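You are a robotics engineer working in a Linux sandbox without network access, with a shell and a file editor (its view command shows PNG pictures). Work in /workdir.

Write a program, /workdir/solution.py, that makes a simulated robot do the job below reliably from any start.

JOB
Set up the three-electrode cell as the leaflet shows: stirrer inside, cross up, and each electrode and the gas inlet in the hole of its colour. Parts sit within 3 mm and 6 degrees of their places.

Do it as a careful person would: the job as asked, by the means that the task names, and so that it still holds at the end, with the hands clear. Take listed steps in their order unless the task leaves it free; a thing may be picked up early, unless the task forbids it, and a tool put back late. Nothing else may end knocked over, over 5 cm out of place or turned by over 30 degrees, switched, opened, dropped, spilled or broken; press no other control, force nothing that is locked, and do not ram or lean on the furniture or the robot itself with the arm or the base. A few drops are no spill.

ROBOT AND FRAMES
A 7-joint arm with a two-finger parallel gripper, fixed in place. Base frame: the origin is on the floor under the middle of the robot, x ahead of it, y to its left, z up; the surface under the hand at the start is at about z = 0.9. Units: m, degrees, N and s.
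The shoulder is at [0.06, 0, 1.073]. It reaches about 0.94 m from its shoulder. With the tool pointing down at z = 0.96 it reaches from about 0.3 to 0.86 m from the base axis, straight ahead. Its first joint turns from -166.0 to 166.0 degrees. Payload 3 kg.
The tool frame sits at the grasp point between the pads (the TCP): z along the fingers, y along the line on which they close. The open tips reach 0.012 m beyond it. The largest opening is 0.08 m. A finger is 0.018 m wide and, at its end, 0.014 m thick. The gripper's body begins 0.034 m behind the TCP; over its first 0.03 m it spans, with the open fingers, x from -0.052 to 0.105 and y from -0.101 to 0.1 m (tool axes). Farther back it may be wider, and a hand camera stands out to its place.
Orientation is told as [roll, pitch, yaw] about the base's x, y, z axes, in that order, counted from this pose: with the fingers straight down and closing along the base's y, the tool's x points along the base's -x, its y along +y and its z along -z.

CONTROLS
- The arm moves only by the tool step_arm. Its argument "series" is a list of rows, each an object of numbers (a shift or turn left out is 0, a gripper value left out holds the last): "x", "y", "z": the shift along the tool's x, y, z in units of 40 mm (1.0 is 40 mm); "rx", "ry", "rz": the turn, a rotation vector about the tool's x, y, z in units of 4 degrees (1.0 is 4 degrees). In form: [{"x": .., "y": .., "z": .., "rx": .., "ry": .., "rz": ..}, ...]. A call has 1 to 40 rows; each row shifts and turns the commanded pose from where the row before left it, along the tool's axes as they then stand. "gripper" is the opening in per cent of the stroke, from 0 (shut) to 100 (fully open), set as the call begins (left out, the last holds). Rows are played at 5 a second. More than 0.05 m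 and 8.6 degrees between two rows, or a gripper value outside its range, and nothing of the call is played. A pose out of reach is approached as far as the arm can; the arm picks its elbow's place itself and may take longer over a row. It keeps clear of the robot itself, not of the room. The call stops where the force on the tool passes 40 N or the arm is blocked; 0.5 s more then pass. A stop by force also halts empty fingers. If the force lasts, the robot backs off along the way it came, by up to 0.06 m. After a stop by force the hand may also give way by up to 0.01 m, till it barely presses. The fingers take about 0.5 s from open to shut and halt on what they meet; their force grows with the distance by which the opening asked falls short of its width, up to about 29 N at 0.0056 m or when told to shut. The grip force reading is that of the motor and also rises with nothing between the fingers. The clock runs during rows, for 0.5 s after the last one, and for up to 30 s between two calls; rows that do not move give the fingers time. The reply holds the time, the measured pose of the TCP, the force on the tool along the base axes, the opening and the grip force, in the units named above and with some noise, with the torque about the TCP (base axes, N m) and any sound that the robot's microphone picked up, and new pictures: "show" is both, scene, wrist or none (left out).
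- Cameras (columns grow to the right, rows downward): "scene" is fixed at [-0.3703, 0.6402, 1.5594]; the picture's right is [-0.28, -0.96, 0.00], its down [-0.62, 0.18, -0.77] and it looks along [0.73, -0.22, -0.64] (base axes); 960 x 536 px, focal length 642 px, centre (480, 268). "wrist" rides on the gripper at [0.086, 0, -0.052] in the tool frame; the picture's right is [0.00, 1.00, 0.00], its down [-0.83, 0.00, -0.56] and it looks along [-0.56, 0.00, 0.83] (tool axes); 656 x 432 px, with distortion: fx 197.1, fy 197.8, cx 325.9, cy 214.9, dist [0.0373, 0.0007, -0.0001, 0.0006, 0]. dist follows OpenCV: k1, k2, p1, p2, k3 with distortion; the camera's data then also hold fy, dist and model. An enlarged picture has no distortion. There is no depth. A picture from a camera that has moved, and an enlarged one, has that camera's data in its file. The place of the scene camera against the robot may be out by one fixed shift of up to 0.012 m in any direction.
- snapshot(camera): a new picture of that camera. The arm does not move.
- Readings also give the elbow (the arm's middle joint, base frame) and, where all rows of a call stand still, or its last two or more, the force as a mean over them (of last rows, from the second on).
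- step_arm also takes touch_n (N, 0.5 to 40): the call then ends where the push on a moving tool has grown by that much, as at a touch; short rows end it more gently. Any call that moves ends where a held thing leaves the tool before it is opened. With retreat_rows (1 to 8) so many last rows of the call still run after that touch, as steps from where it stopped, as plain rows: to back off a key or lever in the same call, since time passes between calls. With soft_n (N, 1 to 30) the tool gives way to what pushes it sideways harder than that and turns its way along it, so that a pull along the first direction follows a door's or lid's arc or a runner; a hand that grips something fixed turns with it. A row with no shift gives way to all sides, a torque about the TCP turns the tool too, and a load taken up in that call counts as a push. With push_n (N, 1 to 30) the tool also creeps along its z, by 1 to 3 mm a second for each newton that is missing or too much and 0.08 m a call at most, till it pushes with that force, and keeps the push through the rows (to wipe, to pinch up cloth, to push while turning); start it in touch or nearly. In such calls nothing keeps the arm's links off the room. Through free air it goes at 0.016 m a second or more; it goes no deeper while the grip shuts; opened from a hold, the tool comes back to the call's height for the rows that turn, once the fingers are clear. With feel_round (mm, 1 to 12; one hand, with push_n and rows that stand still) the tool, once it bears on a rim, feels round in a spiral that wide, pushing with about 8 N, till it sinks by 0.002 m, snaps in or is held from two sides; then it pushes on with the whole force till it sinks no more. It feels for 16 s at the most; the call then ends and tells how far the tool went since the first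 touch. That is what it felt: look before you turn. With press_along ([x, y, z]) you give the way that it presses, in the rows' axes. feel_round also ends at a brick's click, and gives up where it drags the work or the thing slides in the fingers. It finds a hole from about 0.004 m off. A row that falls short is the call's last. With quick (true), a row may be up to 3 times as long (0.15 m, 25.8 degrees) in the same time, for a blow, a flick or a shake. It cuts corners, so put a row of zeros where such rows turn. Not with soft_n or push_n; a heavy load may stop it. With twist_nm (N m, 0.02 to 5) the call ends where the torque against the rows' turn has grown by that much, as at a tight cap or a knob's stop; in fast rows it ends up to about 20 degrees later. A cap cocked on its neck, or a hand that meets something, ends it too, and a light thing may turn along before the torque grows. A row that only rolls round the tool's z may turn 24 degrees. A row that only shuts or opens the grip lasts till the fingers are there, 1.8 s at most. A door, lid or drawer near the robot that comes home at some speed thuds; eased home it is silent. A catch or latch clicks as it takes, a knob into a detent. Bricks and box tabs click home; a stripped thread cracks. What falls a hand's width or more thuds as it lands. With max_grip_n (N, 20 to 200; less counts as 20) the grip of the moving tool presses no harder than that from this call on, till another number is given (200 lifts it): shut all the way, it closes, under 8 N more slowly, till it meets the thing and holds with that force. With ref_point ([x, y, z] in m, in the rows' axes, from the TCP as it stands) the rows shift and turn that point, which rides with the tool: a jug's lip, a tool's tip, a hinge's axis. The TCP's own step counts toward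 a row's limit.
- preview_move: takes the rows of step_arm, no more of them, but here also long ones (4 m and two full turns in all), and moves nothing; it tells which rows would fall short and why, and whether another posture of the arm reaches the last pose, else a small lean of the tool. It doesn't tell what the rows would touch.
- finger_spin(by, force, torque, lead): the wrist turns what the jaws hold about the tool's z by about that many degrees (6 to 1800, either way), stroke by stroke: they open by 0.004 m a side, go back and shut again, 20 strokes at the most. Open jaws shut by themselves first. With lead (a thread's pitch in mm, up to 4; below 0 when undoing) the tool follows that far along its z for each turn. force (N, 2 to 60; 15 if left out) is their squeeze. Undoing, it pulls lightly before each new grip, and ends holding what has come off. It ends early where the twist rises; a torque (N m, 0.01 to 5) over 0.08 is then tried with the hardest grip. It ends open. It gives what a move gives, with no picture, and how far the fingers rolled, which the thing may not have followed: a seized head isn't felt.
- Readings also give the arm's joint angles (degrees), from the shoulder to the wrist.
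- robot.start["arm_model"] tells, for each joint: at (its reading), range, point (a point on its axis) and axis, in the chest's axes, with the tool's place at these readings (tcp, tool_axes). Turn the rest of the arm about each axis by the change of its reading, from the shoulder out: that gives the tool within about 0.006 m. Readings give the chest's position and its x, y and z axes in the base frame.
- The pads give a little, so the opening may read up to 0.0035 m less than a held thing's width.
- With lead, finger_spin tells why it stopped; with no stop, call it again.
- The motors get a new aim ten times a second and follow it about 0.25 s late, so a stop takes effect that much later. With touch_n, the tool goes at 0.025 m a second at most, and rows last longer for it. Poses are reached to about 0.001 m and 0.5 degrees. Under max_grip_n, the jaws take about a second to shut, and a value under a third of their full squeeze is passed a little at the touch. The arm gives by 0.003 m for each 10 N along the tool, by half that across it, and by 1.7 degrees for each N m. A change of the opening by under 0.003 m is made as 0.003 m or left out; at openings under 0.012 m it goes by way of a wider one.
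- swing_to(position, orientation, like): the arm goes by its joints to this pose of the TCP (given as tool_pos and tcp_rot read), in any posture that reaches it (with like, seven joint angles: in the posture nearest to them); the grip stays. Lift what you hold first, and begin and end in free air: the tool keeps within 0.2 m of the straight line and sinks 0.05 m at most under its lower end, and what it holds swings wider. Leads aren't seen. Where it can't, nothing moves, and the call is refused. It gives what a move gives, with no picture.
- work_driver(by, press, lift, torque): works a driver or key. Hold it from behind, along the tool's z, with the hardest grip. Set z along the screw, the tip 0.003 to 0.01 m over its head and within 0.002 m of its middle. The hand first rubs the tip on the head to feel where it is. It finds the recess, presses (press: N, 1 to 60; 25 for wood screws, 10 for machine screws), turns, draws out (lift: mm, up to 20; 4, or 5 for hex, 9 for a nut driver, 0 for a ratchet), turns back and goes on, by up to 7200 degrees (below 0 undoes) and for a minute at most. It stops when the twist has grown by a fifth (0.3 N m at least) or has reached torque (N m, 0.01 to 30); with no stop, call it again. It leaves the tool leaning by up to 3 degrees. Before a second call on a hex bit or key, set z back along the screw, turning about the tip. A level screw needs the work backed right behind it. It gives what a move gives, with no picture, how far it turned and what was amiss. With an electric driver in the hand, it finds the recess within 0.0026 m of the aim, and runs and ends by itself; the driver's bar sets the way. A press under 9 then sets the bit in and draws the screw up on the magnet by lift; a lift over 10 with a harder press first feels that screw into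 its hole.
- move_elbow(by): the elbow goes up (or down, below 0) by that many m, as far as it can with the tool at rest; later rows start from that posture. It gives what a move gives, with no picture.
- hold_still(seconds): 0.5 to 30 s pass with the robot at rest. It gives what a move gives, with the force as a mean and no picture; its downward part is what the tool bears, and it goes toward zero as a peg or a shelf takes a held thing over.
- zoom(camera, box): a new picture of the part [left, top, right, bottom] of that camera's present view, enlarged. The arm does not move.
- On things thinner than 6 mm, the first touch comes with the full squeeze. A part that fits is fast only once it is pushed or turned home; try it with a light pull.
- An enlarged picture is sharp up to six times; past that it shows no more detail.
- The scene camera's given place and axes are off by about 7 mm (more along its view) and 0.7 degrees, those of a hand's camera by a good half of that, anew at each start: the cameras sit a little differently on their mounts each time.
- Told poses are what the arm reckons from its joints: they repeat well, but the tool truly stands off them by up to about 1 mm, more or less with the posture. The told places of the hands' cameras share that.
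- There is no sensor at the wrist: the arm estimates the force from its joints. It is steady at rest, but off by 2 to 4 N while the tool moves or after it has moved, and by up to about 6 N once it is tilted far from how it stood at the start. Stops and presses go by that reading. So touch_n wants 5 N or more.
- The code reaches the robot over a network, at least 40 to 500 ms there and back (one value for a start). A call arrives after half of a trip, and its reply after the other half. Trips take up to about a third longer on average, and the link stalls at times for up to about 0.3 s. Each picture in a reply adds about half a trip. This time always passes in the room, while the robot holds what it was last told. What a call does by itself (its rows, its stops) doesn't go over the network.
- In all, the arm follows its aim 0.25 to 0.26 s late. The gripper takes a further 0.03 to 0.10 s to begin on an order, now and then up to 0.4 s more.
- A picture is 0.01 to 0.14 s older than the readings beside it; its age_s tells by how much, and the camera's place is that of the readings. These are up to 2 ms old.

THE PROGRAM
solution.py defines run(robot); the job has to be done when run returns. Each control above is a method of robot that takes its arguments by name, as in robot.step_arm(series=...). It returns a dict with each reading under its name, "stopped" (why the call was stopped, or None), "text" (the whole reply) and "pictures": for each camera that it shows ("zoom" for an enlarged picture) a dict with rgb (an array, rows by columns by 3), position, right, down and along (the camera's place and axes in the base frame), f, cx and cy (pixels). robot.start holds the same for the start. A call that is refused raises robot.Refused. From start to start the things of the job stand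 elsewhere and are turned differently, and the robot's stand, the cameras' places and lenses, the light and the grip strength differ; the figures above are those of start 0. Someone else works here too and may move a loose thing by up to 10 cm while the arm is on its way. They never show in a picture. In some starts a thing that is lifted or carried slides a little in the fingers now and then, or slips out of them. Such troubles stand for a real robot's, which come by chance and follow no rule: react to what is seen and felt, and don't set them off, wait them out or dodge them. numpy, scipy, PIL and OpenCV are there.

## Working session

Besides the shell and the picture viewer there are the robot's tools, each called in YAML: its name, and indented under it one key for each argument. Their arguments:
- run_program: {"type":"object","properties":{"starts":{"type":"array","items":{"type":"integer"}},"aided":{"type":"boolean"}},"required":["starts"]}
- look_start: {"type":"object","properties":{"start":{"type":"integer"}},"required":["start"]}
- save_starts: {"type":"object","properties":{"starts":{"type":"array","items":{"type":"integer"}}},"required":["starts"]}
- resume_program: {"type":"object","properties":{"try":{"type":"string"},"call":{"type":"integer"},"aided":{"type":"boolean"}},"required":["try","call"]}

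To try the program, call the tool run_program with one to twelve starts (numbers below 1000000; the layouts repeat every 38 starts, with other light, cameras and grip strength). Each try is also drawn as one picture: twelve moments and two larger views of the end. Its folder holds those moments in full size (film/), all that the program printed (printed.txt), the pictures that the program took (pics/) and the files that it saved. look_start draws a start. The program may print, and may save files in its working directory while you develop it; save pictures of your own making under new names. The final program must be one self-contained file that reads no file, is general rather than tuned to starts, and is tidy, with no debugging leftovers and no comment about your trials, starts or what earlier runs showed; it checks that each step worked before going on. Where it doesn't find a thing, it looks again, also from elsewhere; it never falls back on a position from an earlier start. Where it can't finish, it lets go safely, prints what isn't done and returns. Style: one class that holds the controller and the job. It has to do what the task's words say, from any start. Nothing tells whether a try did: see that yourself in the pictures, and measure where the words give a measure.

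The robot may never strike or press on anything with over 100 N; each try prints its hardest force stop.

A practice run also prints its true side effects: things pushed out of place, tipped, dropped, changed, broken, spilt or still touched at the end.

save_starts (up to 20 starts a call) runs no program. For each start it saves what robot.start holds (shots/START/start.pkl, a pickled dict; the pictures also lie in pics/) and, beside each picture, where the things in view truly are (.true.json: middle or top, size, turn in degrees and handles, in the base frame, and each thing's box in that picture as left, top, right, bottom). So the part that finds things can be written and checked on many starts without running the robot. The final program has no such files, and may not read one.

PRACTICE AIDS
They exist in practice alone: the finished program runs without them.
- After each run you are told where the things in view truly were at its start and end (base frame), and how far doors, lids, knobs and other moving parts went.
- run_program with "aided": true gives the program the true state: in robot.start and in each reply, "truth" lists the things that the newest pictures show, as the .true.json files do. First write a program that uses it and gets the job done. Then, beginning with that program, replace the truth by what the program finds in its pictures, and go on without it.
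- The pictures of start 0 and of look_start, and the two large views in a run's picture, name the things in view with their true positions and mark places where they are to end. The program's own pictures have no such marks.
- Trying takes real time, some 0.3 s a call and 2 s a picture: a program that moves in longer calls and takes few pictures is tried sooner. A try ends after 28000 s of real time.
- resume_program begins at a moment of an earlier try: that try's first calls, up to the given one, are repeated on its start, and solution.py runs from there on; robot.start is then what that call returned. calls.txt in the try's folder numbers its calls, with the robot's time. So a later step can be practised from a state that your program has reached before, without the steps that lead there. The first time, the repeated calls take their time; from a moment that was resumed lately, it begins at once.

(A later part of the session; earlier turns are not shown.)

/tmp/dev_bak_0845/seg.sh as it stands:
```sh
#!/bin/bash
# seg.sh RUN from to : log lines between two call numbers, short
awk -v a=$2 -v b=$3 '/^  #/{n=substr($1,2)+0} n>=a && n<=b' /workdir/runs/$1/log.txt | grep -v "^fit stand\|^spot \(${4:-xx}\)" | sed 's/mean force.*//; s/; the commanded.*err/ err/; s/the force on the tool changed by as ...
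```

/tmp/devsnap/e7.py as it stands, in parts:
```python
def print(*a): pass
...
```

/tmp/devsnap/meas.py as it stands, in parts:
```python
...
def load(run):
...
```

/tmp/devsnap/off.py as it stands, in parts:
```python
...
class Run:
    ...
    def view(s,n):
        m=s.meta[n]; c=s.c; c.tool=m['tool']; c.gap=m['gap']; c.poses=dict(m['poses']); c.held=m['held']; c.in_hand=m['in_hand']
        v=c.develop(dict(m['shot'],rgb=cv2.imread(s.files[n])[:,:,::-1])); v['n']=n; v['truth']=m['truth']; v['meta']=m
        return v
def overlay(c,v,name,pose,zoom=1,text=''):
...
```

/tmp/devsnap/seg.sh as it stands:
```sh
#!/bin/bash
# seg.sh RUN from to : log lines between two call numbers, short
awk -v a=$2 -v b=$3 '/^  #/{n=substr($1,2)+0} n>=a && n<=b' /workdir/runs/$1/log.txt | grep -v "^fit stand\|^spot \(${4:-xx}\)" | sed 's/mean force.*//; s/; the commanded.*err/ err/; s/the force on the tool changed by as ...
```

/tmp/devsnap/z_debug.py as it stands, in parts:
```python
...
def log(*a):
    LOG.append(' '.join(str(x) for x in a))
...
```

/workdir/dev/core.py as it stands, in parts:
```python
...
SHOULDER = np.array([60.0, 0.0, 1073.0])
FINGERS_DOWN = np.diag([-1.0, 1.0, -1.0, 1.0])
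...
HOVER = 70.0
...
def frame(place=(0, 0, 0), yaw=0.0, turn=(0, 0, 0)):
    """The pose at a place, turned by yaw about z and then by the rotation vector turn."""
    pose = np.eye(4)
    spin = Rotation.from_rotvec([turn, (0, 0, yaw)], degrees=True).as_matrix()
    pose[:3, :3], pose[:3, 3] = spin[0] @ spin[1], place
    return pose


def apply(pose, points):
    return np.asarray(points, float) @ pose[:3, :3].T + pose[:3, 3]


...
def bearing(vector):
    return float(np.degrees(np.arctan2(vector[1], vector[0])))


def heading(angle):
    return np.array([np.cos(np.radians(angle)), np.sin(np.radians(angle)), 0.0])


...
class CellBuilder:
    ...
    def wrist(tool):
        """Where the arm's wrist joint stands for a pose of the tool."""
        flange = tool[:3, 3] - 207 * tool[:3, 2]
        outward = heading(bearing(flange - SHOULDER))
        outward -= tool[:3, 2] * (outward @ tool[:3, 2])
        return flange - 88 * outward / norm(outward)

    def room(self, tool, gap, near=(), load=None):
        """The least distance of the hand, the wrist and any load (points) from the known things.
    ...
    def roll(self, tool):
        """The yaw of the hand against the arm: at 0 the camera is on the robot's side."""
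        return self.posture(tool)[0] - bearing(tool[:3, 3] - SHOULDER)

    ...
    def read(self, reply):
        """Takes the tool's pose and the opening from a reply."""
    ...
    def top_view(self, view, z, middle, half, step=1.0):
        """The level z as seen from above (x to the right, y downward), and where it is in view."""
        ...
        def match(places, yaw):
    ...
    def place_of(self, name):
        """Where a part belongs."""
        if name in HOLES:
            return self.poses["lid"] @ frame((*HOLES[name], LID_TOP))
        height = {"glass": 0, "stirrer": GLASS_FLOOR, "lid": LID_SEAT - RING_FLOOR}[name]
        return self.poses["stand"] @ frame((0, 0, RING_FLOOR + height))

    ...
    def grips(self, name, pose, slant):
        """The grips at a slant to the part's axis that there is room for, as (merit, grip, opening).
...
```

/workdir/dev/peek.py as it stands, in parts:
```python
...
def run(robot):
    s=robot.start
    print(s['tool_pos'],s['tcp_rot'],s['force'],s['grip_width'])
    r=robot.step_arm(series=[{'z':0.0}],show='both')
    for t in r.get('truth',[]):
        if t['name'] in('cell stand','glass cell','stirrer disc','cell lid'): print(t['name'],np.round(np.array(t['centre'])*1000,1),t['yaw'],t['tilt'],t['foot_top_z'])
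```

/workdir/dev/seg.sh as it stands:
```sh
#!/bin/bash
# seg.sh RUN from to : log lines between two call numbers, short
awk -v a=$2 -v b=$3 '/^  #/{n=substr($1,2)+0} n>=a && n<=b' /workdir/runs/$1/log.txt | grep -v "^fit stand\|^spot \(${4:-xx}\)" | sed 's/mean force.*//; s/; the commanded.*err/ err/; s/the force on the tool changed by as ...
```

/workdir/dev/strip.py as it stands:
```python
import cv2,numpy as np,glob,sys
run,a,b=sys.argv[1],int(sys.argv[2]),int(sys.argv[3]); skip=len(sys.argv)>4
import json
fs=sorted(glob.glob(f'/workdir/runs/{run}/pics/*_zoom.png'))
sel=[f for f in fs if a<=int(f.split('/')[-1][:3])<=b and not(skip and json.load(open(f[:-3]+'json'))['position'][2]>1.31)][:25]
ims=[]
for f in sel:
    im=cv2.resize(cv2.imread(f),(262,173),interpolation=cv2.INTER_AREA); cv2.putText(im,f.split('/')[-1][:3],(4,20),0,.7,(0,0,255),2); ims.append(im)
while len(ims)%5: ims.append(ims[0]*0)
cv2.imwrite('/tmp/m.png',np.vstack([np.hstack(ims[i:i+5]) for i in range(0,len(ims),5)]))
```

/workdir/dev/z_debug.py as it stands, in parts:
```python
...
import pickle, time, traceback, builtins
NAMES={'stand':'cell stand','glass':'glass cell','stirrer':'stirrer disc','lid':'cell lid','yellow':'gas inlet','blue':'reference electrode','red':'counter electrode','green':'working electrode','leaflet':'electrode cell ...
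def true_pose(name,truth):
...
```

```bash
cd /workdir && cat > /tmp/a.py <<'E'
exec(open('/workdir/dev/off.py').read())
r=Run('052_start229'); c=r.c; ims=[]
for n in (73,75,91,93,109,111,127,129,197):
    v=r.view(n); ims.append(cv2.resize(overlay(c,v,'stirrer',None),(437,288),interpolation=cv2.INTER_AREA))
print({k:(t['centre'],t.get('size'),t['yaw']) for k,t in v['truth'].items() if k in('lid rest','stirrer disc')})
r=Run('052_start225'); c=r.c
for n in (264,272,281):
    v=r.view(n); ims.append(cv2.resize(overlay(c,v,'blue',c.place_of('blue')),(437,288),interpolation=cv2.INTER_AREA))
cv2.imwrite('/tmp/m.png',np.vstack([np.hstack(ims[i:i+3]) for i in range(0,12,3)]))
E
python3 /tmp/a.py; dev/seg.sh 052_start229 75 137 "stand\|lid\|yellow\|blue\|red\|green\|stirrer" 200 | grep -v "^fit"
```

```text
{'stirrer disc': ([0.353, 0.769, 0.907], [0.022, 0.022, 0.013], 19.0), 'lid rest': ([0.274, 0.726, 0.903], [0.084, 0.15, 0.006], -47.0)}
 #76 t186 7 {touch_n: 7.0} [384.4 823.5 959.5] [-0.1, 49.8, -128.0] F [-3.1, 1.8, 0.3] w 0.08 0.1 err [ 0.6 0. -0.1]
 #77 t190 13 {touch_n: 7.0} [407.4 852.7 934.9] [-0.1, 49.8, -128.0] F [-2.4, 2.4, 0.0] w 0.08 0.1 err [-0.6 -0.2 0.4]
 #78 t192 9 {touch_n: 7.0} [408. 852.7 927.9] [-0.1, 49.8, -128.0] F [-3.6, 2.4, 0.1] w 0.08 0.1 err [-0.9 -0.6 0.1]
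 #79 t201 40 {touch_n: 15.0} [358.7 823. 926.1] [-0.1, 49.8, -128.0] F [-3.3, 3.3, -1.2] w 0.08 0.0 
 #80 t205 15 {touch_n: 15.0} [341.8 812.1 926.2] [-0.1, 49.8, -128.0] F [-3.7, 3.3, -0.2] w 0.08 0.1 err [ 0. -2.4 -1.5]
 #81 t208 11 [313.3 776. 964.2] [-0.1, 49.8, -128.0] F [-2.8, 2.7, 0.4] w 0.08 0.1 err [ 0.7 0.3 -0.3]
 #82 t210 4 {gripper: 100.0} [313.4 776.1 964.1] [-0.1, 49.8, -128.0] F [-3.0, 3.0, 0.4] w 0.08 0.2 
 #83 t212 7 [ 280.5 733.5 1009.5] [-0.1, 49.8, -128.0] F [-2.7, 3.3, -1.1] w 0.08 0.0 err [ 0.1 -0.2 0.4]
===== stirrer
 #84 t220 33 [ 383.6 463.3 1278.9] [0.1, 3.2, 54.7] F [-1.1, 2.0, -0.6] w 0.08 0.1 err [-0.2 -0.3 -0.3]
 #89 t231 33 [302.9 845.7 994. ] [0.2, 45.1, -127.9] F [-2.4, 2.9, 1.5] w 0.08 0.0 err [-1.3 0.2 0.2]
 #90 t233 4 {gripper: 100.0} [302.6 845.8 993.8] [0.2, 45.1, -127.9] F [-2.5, 2.9, 1.3] w 0.08 0.1 
 #92 t236 3 [368.9 810.5 978.4] [0.0, 45.2, -127.8] F [-4.6, 3.3, 0.4] w 0.08 0.0 err [ 0.3 0.4 -0.3]
grip stirrer r 915 roll 164 slant 45 80 False room 9.3
PRINT draw stirrer [-69.6 -39.7] 0.0 slant 45
 #94 t239 7 {touch_n: 7.0} [379.8 821.6 963.1] [0.1, 45.2, -127.8] F [-3.8, 3.2, 0.2] w 0.08 0.0 err [-0.2 -0.8 0.3]
 #95 t242 13 {touch_n: 7.0} [399.3 849.3 933.5] [0.1, 45.2, -127.8] F [-2.5, 1.9, 0.9] w 0.08 0.0 err [ 0.3 0.8 -0.1]
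 #96 t245 8 {touch_n: 7.0} [400.1 849.2 927.5] [0.2, 45.3, -127.7] F [-2.3, 1.8, 1.9] w 0.08 0.0 err [-0.7 0.1 0.3]
 #97 t254 40 {touch_n: 15.0} [346.6 819.7 927.4] [0.1, 45.2, -127.8] F [-1.6, 2.5, 1.7] w 0.08 0.1 
 #98 t258 15 {touch_n: 15.0} [327.2 808.7 927.3] [0.1, 45.2, -127.8] F [-1.3, 3.2, -1.2] w 0.08 0.0 err [2.4 2.1 1.4]
 #99 t261 11 [301.7 775.1 969.7] [0.1, 45.3, -127.8] F [-3.5, 3.0, 0.5] w 0.08 0.2 err [-0.4 -0.5 -0.2]
 #100 t262 4 {gripper: 100.0} [301.5 775.1 969.4] [0.1, 45.2, -127.8] F [-3.5, 3.1, 0.5] w 0.08 0.0 
 #101 t265 7 [ 271.5 735.9 1019.2] [0.1, 45.2, -127.8] F [-2.4, 2.9, -0.6] w 0.08 0.1 err [-0.6 -0.4 0.1]
===== stirrer
 #102 t272 33 [ 384.5 463.1 1278.8] [0.3, 2.9, 55.0] F [-2.2, 0.7, -0.7] w 0.08 0.0 err [ 0.1 0.2 -0.4]
 #107 t291 32 [ 288.7 831.1 1006. ] [-0.1, 30.0, -120.0] F [-3.3, 1.5, -0.6] w 0.08 0.1 err [ 0.3 -1.3 -0.6]
 #108 t292 4 {gripper: 100.0} [ 288.8 831. 1006. ] [-0.1, 30.0, -120.1] F [-3.2, 1.6, -0.8] w 0.08 0.0 
 #110 t297 3 [356.1 803.3 988.9] [0.1, 29.9, -120.0] F [-4.1, 2.5, -0.3] w 0.08 0.1 err [ 0.1 0.8 -0.4]
grip stirrer r 890 roll 171 slant 30 80 False room 13.9
PRINT draw stirrer [-69.2 -40. ] -0.0 slant 30
 #112 t301 7 {touch_n: 7.0} [363.3 812.4 970.3] [0.1, 29.9, -120.0] F [-1.8, 1.8, -0.3] w 0.08 0.0 err [-0.4 -1. -0.4]
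 #113 t304 12 {touch_n: 7.0} [373.5 832.5 934.3] [0.1, 29.9, -119.9] F [-1.3, 1.4, -0.8] w 0.08 0.1 err [0.6 0.3 0.9]
 #114 t307 9 {touch_n: 7.0} [374.2 833.1 927.7] [0.3, 30.0, -119.9] F [-1.7, 2.0, -0.5] w 0.08 0.1 err [-0.4 -0. 0.8]
 #115 t316 40 {touch_n: 15.0} [325.8 804.2 927.4] [0.6, 30.1, -119.7] F [-0.8, 1.6, 3.6] w 0.08 0.0 
PRINT MOVED lid rest t316-320 cur stirrer [-5. -3. 0.] -1.0 0
 #116 t320 15 {touch_n: 15.0} [308. 793.8 927.2] [0.6, 30.0, -119.7] F [-1.1, 2.5, 4.7] w 0.08 0.0 err [-1.7 -2.2 -1.4]
 #117 t322 10 [292.5 767.6 977. ] [0.1, 30.0, -120.0] F [-2.3, 1.8, 0.7] w 0.08 0.1 err [ 1.5 -0.1 -1.7]
 #118 t324 4 {gripper: 100.0} [292.6 767.6 976.9] [0.1, 29.9, -120.0] F [-2.2, 1.9, 0.8] w 0.08 0.2 
 #119 t326 7 [ 274.8 737.2 1038. ] [0.1, 30.0, -120.0] F [-2.5, 1.9, -0.8] w 0.08 0.1 err [0.1 0.1 0.5]
===== stirrer
 #120 t334 32 [ 384.1 463.6 1280.3] [-0.1, 3.3, 54.8] F [-1.5, 0.6, 0.1] w 0.08 0.0 err [ 0.2 -0.5 1.1]
 #125 t349 10 [ 361.6 692.6 1004.2] [-0.1, -10.1, 18.9] F [-1.8, 0.3, -0.1] w 0.08 0.0 err [ 0.6 -0.7 -0.2]
 #126 t351 4 {gripper: 100.0} [ 361.7 692.5 1004.4] [-0.1, -10.1, 18.9] F [-1.6, 0.3, 0.0] w 0.08 0.0 
 #128 t354 3 [340. 763.3 984.9] [0.0, -10.0, 19.3] F [-1.5, 0.3, -0.4] w 0.08 0.0 err [-0. 0.3 0.3]
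grip stirrer r 821 roll -50 slant 10 40 True room 28.4
 #130 t356 4 {gripper: 50.0} [340.1 763.3 985.1] [0.1, -10.1, 19.3] F [-1.2, 0.1, -0.3] w 0.04 0.1 
 #131 t358 3 [341.6 764.1 970. ] [0.1, -10.1, 19.3] F [-1.1, 1.6, 0.2] w 0.04 0.0 err [-0.5 -0.1 -0.1]
 #132 t360 6 {touch_n: 7.0} [346.4 765.7 946. ] [0.1, -10.1, 19.3] F [-2.4, -0.2, 0.8] w 0.04 0.0 err [ 0.3 -0. 0.4]
 #133 t362 6 {touch_n: 7.0} [349.6 766.7 925.4] [0.1, -10.1, 19.3] F [-2.2, -0.1, 0.1] w 0.04 0.1 err [ 0. 0.1 -0.5]
 #134 t364 4 {touch_n: 7.0} [350.6 767.9 919.3] [0.1, -10.1, 19.3] F [-1.8, -1.1, 5.4] w 0.04 0.1 err [ 0.3 -0.7 3.3]
PRINT Trouble: the fingers met something before they were round the stirrer.
 #135 t366 4 {gripper: 60.0} [350.4 767.7 919.5] [0.0, -10.0, 19.3] F [-1.6, -0.2, -0.7] w 0.048 0.1 
 #136 t368 7 [338.8 763.4 985.3] [0.0, -10.1, 19.3] F [-1.1, -0.3, -0.4] w 0.048 0.0 err [-0.8 0.2 -3.1]
===== stirrer
 #137 t372 12 [ 385.8 462.8 1278.3] [0.0, 2.9, 55.0] F [-0.8, 0.2, 0.4] w 0.048 0.0 err [ 0.7 1.7 -0.9]
```

View /tmp/m.png

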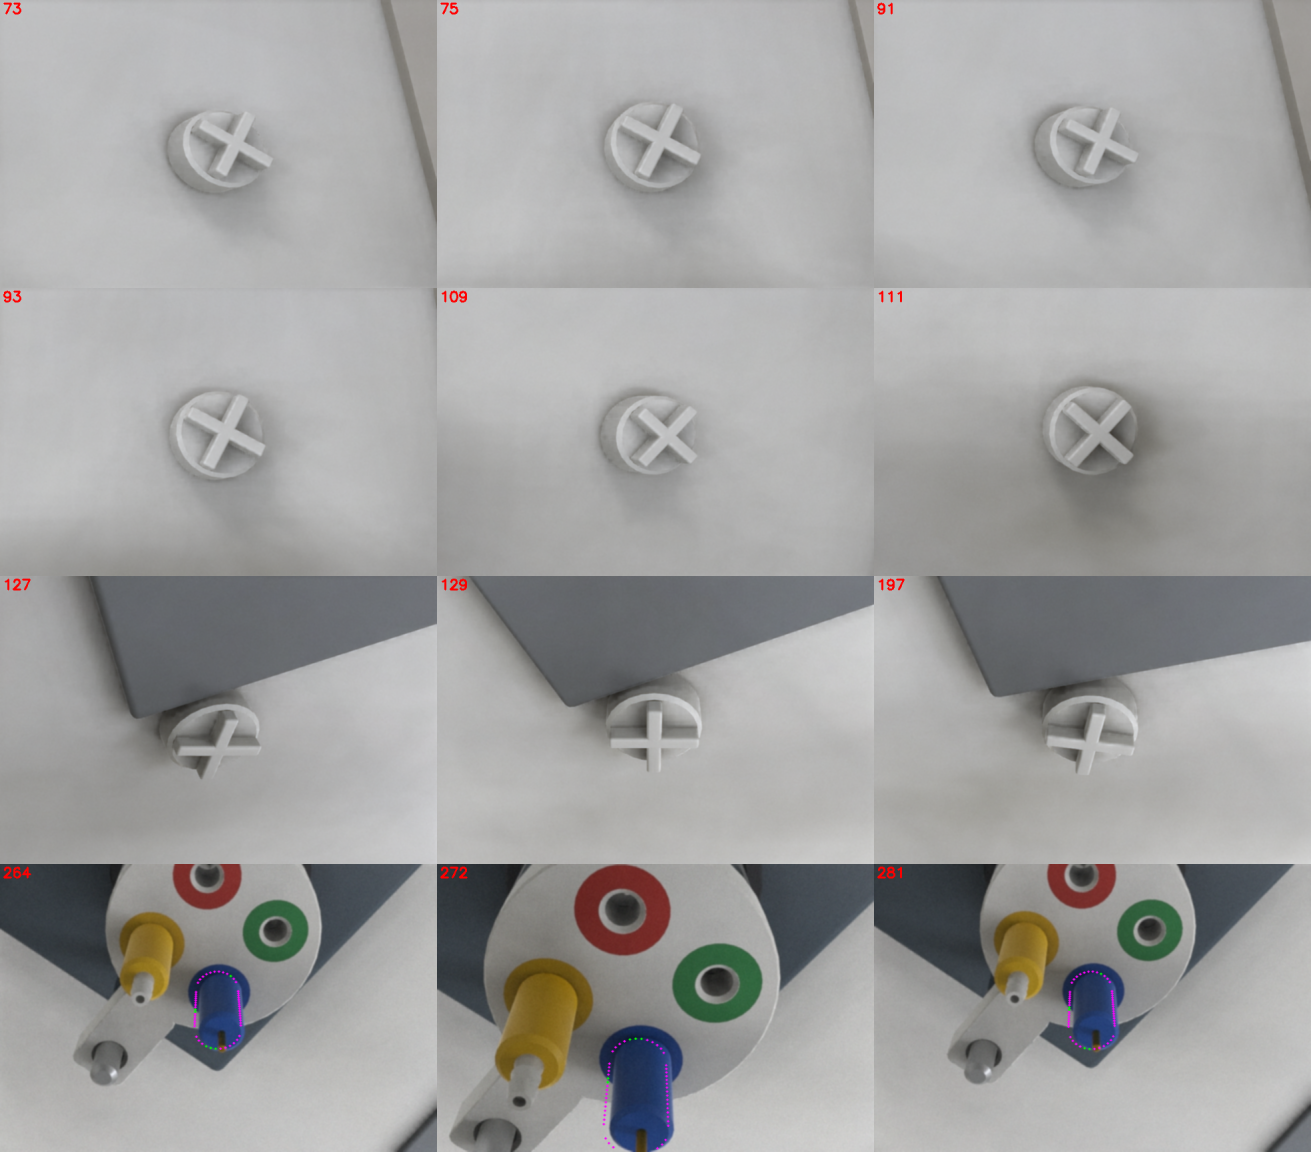

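```bash
cd /workdir && cat > /tmp/a.py <<'E'
exec(open('/workdir/dev/off.py').read())
r=Run('052_start229'); c=r.c
for n in (75,93,111,129):
    v=r.view(n); c.held=None; P=c.poses['stirrer']; print(n,P[:3,3].round(),round(norm((P[:3,3]-SHOULDER)[:2])),{k:p[:2,3].round().tolist() for k,p in c.poses.items()} if n==75 else '')
    for sl in (0,10,20,30,38,45,52,58):
        g=list(c.grips('stirrer',P,sl)); print('  ',sl,len(g),sorted({round(c.roll(P@x[1])) for x in g}),end='')
    print()
E
python3 /tmp/a.py; python3 - <<'E'
import glob,json,numpy as np
for f in sorted(glob.glob('/workdir/shots/*/pics/*scene.true.json')+glob.glob('/workdir/shots/*/*scene.true.json'),key=lambda f:int(f.split('/')[3])):
    T=json.load(open(f)); T=T if isinstance(T,list) else T.get('things',T)
    d={t['name']:t for t in T}
    s=d.get('stirrer disc'); r=d.get('lid rest')
    print(f.split('/')[3],s and round(1000*np.hypot(s['centre'][0]-.06,s['centre'][1])),r and (r['size'],round(1000*np.hypot(r['centre'][0]-.06,r['centre'][1]))),end=' | ')
E
grep -h "^grip stirrer" runs/0[345]*/log.txt | awk '{print $4}' | sort -n | tail -40 | tr '\n' ' '
```

```text
75 [450. 824. 901.] 912 {'leaflet': [588.0, 553.0], 'stand': [419.0, 511.0], 'stirrer': [450.0, 824.0], 'lid': [256.0, 591.0], 'yellow': [565.0, 378.0], 'blue': [498.0, 422.0], 'red': [599.0, 356.0], 'green': [532.0, 400.0], 'holder': [548.0, 389.0], 'glass': [419.0, 511.0]}
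   0 0 []   10 0 []   20 0 []   30 0 []   38 0 []   45 0 []   52 0 []   58 0 []
93 [441. 820. 901.] 904 
   0 0 []   10 0 []   20 0 []   30 0 []   38 0 []   45 0 []   52 0 []   58 0 []
111 [418. 806. 901.] 882 
   0 0 []   10 0 []   20 0 []   30 0 []   38 0 []   45 0 []   52 0 []   58 0 []
129 [352. 768. 901.] 821 
   0 0 []   10 4 [-50, -40, 130, 140]   20 10 [-70, -60, -50, -40, -30, 110, 120, 130, 140, 150]   30 6 [110, 120, 130, 140, 150, 160]   38 6 [110, 120, 130, 140, 150, 160]   45 6 [110, 120, 130, 140, 150, 160]   52 0 []   58 0 []
0 702 None | 1 913 None | 2 763 None | 3 676 None | 4 689 ([0.084, 0.15, 0.006], 774) | 5 730 None | 6 722 ([0.084, 0.15, 0.006], 614) | 7 546 None | 8 563 ([0.084, 0.15, 0.006], 734) | 9 877 None | 10 718 None | 11 712 None | 12 682 None | 13 699 None | 14 845 None | 15 435 ([0.084, 0.15, 0.006], 665) | 16 552 ([0.084, 0.15, 0.006], 695) | 17 574 None | 18 754 ([0.084, 0.15, 0.006], 704) | 19 480 None | 20 597 None | 21 703 None | 22 546 None | 23 632 None | 24 845 None | 25 697 None | 26 667 None | 27 564 None | 28 570 None | 29 577 ([0.084, 0.15, 0.006], 800) | 30 823 None | 31 722 None | 784 784 804 821 821 821 821 822 822 822 822 822 822 822 822 822 823 825 843 844 844 844 845 845 845 845 848 858 858 867 877 890 915 915 920 921 921 921 921 922 
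```

```bash
cd /workdir && cat > /tmp/a.py <<'E'
exec(open('/workdir/dev/off.py').read())
r=Run('052_start229'); c=r.c
for n in (75,111):
    v=r.view(n); c.held=None; pose=c.poses['stirrer']; print(n)
    for slant in (30,45,52):
      for pitch in (slant,-slant):
        for yaw in range(0,360,10):
            pads = frame((0, 0, 1.5 + 9 * abs(heading(slant)).sum()), yaw) @ frame(turn=(0, pitch, 0))
            tool = pose @ pads @ frame((0, 0, 3)) @ FINGERS_DOWN
            way = [tool @ frame((0, 0, -back)) for back in (0, 25, HOVER)]
            d=max(norm(c.wrist(t)-SHOULDER) for t in way)
            if d<722 and -95<c.roll(tool)<200:
                P=dict(c.poses); rm=min(c.room(t,40,('stirrer',)) for t in way); del c.poses['leaflet']; r2=min(c.room(t,40,('stirrer',)) for t in way); c.poses=P
                print('  ',pitch,round(c.roll(tool)),'reach',round(d),'room',round(rm,1),round(r2,1))
E
python3 /tmp/a.py; python3 dev/strip.py 043_start229 60 200 s
```

```text
75
   45 148 reach 719 room 0.0 7.1
   45 158 reach 711 room 0.0 7.1
   45 168 reach 706 room 0.0 7.1
   45 178 reach 705 room 0.0 7.1
   45 188 reach 705 room 0.0 7.1
   45 198 reach 709 room 0.0 7.1
   -45 -32 reach 719 room -34.6 -34.6
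   -45 -22 reach 711 room -34.6 -34.6
   -45 -12 reach 706 room -34.6 -34.6
   -45 -2 reach 705 room -34.6 -34.6
   -45 8 reach 705 room -34.6 -34.6
   -45 18 reach 709 room -34.6 -34.6
   -45 28 reach 715 room -34.6 -34.6
   52 148 reach 712 room -1.7 -1.7
   52 158 reach 704 room -1.7 -1.7
   52 168 reach 700 room -1.7 -1.7
   52 178 reach 699 room -1.7 -1.7
   52 188 reach 699 room -3.8 -3.8
   52 198 reach 702 room -11.4 -11.4
   -52 -32 reach 712 room -48.2 -48.2
   -52 -22 reach 704 room -48.2 -48.2
   -52 -12 reach 700 room -48.2 -48.2
   -52 -2 reach 699 room -48.2 -48.2
   -52 8 reach 699 room -48.2 -48.2
   -52 18 reach 702 room -48.2 -48.2
   -52 28 reach 707 room -48.2 -48.2
   -52 38 reach 718 room -48.2 -48.2
111
   30 143 reach 719 room 0.0 25.2
   30 153 reach 711 room 0.0 25.2
   30 163 reach 705 room 0.0 25.2
   30 173 reach 702 room 0.0 25.2
   30 183 reach 701 room 0.0 25.2
   30 193 reach 703 room 0.0 25.2
   -30 -37 reach 719 room -4.3 -4.3
   -30 -27 reach 711 room -4.3 -4.3
   -30 -17 reach 705 room -4.3 -4.3
   -30 -7 reach 702 room -4.3 -4.3
   -30 3 reach 701 room -4.3 -4.3
   -30 13 reach 703 room -4.3 -4.3
   -30 23 reach 708 room -4.3 -4.3
   -30 33 reach 715 room -4.3 -4.3
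   45 133 reach 709 room 0.0 7.1
   45 143 reach 695 room 0.0 7.1
   45 153 reach 685 room 0.0 7.1
   45 163 reach 679 room 0.0 7.1
   45 173 reach 676 room 0.0 7.1
   45 183 reach 675 room 0.0 7.1
   45 193 reach 677 room 0.0 7.1
   -45 -47 reach 709 room -34.6 -34.6
   -45 -37 reach 695 room -34.6 -34.6
   -45 -27 reach 685 room -34.6 -34.6
   -45 -17 reach 679 room -34.6 -34.6
   -45 -7 reach 676 room -34.6 -34.6
   -45 3 reach 675 room -34.6 -34.6
   -45 13 reach 677 room -34.6 -34.6
   -45 23 reach 682 room -34.6 -34.6
   -45 33 reach 690 room -34.6 -34.6
   -45 43 reach 702 room -34.6 -34.6
   -45 53 reach 719 room -34.6 -34.6
   52 133 reach 703 room -1.7 -1.7
   52 143 reach 688 room -1.7 -1.7
   52 153 reach 678 room -1.7 -1.7
   52 163 reach 672 room -1.7 -1.7
   52 173 reach 670 room -2.9 -2.9
   52 183 reach 669 room -4.6 -4.6
   52 193 reach 671 room -1.7 -1.7
   -52 -47 reach 703 room -48.2 -48.2
   -52 -37 reach 688 room -48.2 -48.2
   -52 -27 reach 678 room -48.2 -48.2
   -52 -17 reach 672 room -48.2 -48.2
   -52 -7 reach 670 room -48.2 -48.2
   -52 3 reach 669 room -48.2 -48.2
   -52 13 reach 671 room -48.2 -48.2
   -52 23 reach 675 room -48.2 -48.2
   -52 33 reach 682 room -48.2 -48.2
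   -52 43 reach 695 room -48.2 -48.2
   -52 53 reach 713 room -48.2 -48.2
```

View /workdir/runs/052_start229/film.png

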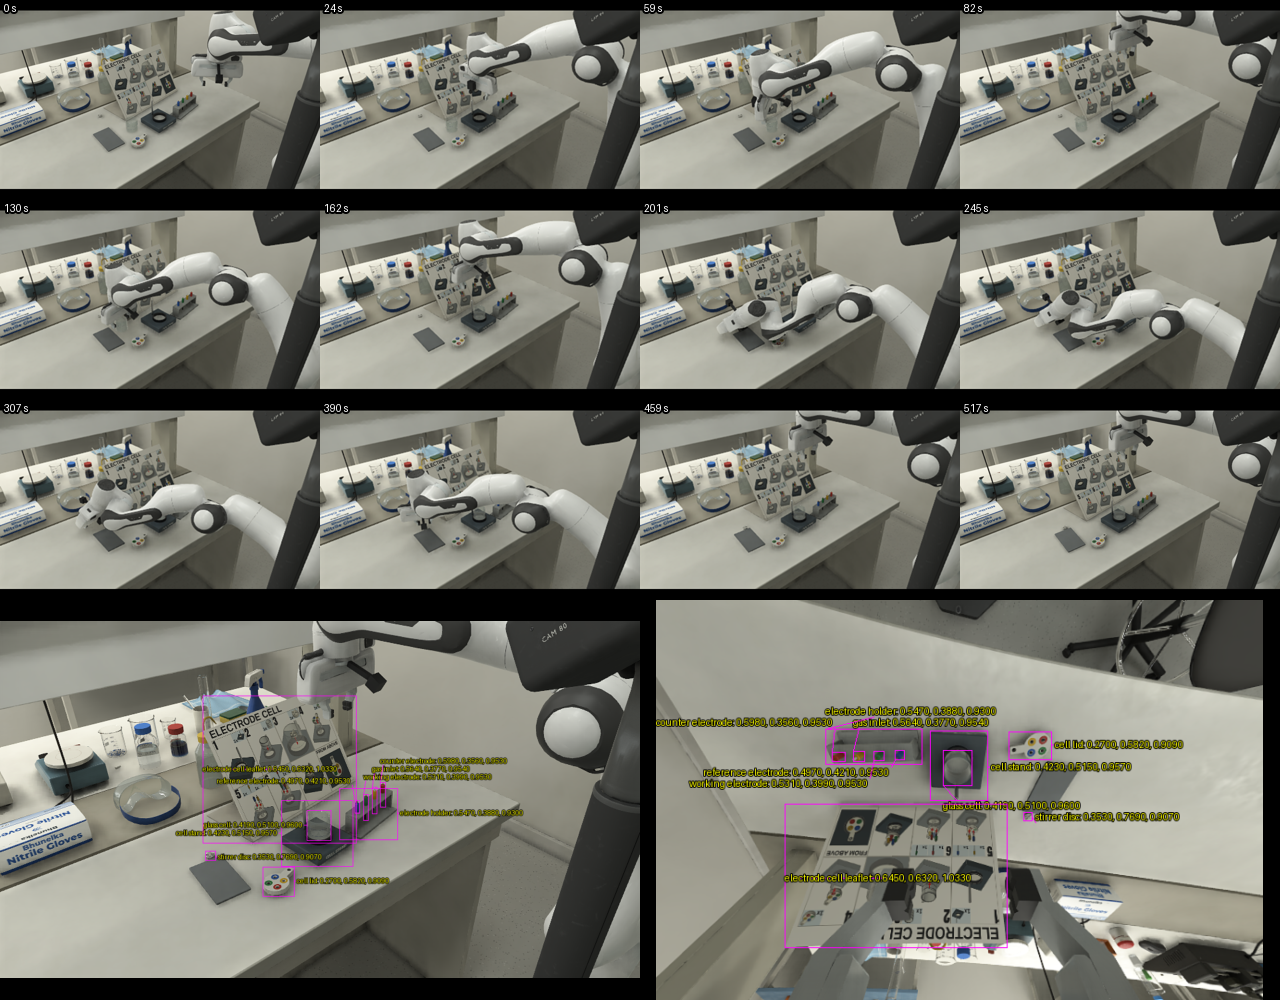

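```bash
cd /workdir && cat > /tmp/a.py <<'E'
exec(open('/workdir/dev/off.py').read())
import re
ims=[]
runs=[d.split('/')[-1] for d in sorted(glob.glob('/workdir/runs/03[68]_*')+glob.glob('/workdir/runs/042_*')+glob.glob('/workdir/runs/052_*'))]
for run in runs:
    r=Run(run); c=r.c
    L=[eval(m[1]) for l in open(r.dir+'/log.txt') if (m:=re.match(r'spot stand (\[\d+, .*?\]) ',l))]
    vs=[r.view(n) for n in L[1]]; T=vs[-1]['truth']
    g=np.full((401,401),np.nan); mid=SHOULDER+640*heading(bearing(c.poses['stand'][:3,3]-SHOULDER))
    for v in vs:
        rgb,sh=c.top_view(v,c.bench+6,mid,400,2.0); g=np.where(sh,rgb.mean(2),g)
    def at(t,hx,hy):
        P=frame(np.array(t['centre'])*1000,t['yaw']); p=apply(P,[(x,y,0) for x in np.linspace(-hx,hx,9) for y in np.linspace(-hy,hy,9)])
        k=np.clip(np.int32((p[:,:2]-mid[:2]+400)/2),0,400); return np.nanpercentile(g[k[:,1],k[:,0]],[10,50,75]).round(2)
    if 'lid rest' in T: print(run,at(T['lid rest'],35,65),'holder',at(T['electrode holder'],70,20),'stand',at(T['cell stand'],55,55))
    im=cv2.cvtColor(np.uint8(np.clip(np.nan_to_num(g)*200,0,255)),cv2.COLOR_GRAY2BGR)
    m=cv2.morphologyEx(np.uint8((g>.47)&(g<.7)),cv2.MORPH_OPEN,cv2.getStructuringElement(cv2.MORPH_ELLIPSE,(11,11)))>0; im[m,2]=255
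    cv2.putText(im,run.split('start')[1],(4,30),0,1,(0,255,0),2); ims.append(cv2.resize(im,(220,220),interpolation=cv2.INTER_AREA))
cv2.imwrite('/tmp/m.png',np.vstack([np.hstack(ims[i:i+6]) for i in range(0,36,6)]))
E
python3 /tmp/a.py 2>&1 | tail -40
```

```text
036_start106 [0.58 0.58 0.59] holder [0.36 0.58 0.64] stand [0.24 0.33 0.43]
036_start24 [0.51 0.54 0.55] holder [0.51 0.69 0.73] stand [0.31 0.42 0.47]
036_start26 [0.53 0.56 0.57] holder [0.47 0.69 0.73] stand [0.25 0.36 0.43]
036_start30 [0.56 0.57 0.57] holder [0.34 0.58 0.65] stand [0.22 0.32 0.41]
036_start64 [0.52 0.55 0.56] holder [0.45 0.68 0.73] stand [0.3  0.38 0.51]
036_start68 [0.57 0.57 0.58] holder [0.33 0.57 0.63] stand [0.23 0.32 0.42]
038_start115 [0.54 0.55 0.56] holder [0.5  0.62 0.67] stand [0.19 0.32 0.36]
038_start59 [0.6  0.61 0.61] holder [0.4  0.54 0.59] stand [0.31 0.42 0.46]
038_start60 [0.44 0.48 0.48] holder [0.49 0.67 0.7 ] stand [0.29 0.41 0.48]
038_start61 [0.55 0.57 0.58] holder [0.47 0.65 0.71] stand [0.25 0.39 0.49]
038_start63 [0.43 0.58 0.6 ] holder [0.36 0.6  0.67] stand [0.23 0.31 0.36]
038_start65 [0.48 0.54 0.57] holder [0.35 0.58 0.65] stand [0.23 0.33 0.42]
038_start66 [0.55 0.57 0.57] holder [0.54 0.66 0.69] stand [0.27 0.41 0.47]
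038_start70 [0.56 0.58 0.59] holder [0.35 0.62 0.7 ] stand [0.31 0.39 0.43]
038_start73 [0.51 0.52 0.53] holder [0.42 0.64 0.69] stand [0.31 0.42 0.46]
038_start74 [0.45 0.55 0.56] holder [0.38 0.59 0.65] stand [0.21 0.32 0.44]
038_start75 [0.56 0.62 0.62] holder [0.38 0.53 0.61] stand [0.24 0.36 0.44]
038_start77 [0.54 0.56 0.56] holder [0.51 0.61 0.66] stand [0.24 0.33 0.45]
042_start108 [0.56 0.57 0.58] holder [0.35 0.6  0.69] stand [0.32 0.41 0.47]
042_start134 [0.55 0.57 0.57] holder [0.48 0.62 0.65] stand [0.31 0.42 0.49]
042_start140 [0.53 0.55 0.56] holder [0.46 0.67 0.72] stand [0.31 0.39 0.53]
042_start153 [0.53 0.55 0.55] holder [0.51 0.61 0.65] stand [0.24 0.33 0.45]
042_start62 [0.52 0.55 0.55] holder [0.55 0.7  0.73] stand [0.28 0.37 0.41]
042_start67 [0.44 0.57 0.57] holder [0.48 0.63 0.67] stand [0.24 0.34 0.45]
042_start69 [0.41 0.56 0.57] holder [0.48 0.63 0.67] stand [0.23 0.36 0.44]
042_start71 [0.48 0.53 0.55] holder [0.5  0.61 0.65] stand [0.24 0.35 0.43]
042_start72 [0.51 0.57 0.59] holder [0.51 0.66 0.69] stand [0.29 0.39 0.48]
042_start78 [0.47 0.52 0.59] holder [0.31 0.56 0.64] stand [0.21 0.31 0.4 ]
042_start97 [0.61 0.62 0.62] holder [0.39 0.54 0.57] stand [0.35 0.43 0.48]
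042_start98 [0.46 0.5  0.51] holder [0.53 0.66 0.69] stand [0.29 0.41 0.47]
052_start200 [0.54 0.55 0.55] holder [0.52 0.64 0.7 ] stand [0.22 0.33 0.4 ]
052_start203 [0.54 0.57 0.57] holder [0.45 0.57 0.65] stand [0.21 0.32 0.36]
052_start205 [0.48 0.56 0.7 ] holder [0.48 0.67 0.7 ] stand [0.26 0.38 0.46]
052_start216 [0.54 0.56 0.57] holder [0.48 0.67 0.73] stand [0.3  0.39 0.48]
052_start225 [0.51 0.52 0.53] holder [0.42 0.65 0.69] stand [0.3  0.41 0.46]
052_start229 [0.52 0.54 0.55] holder [0.46 0.59 0.63] stand [0.18 0.3  0.35]
```

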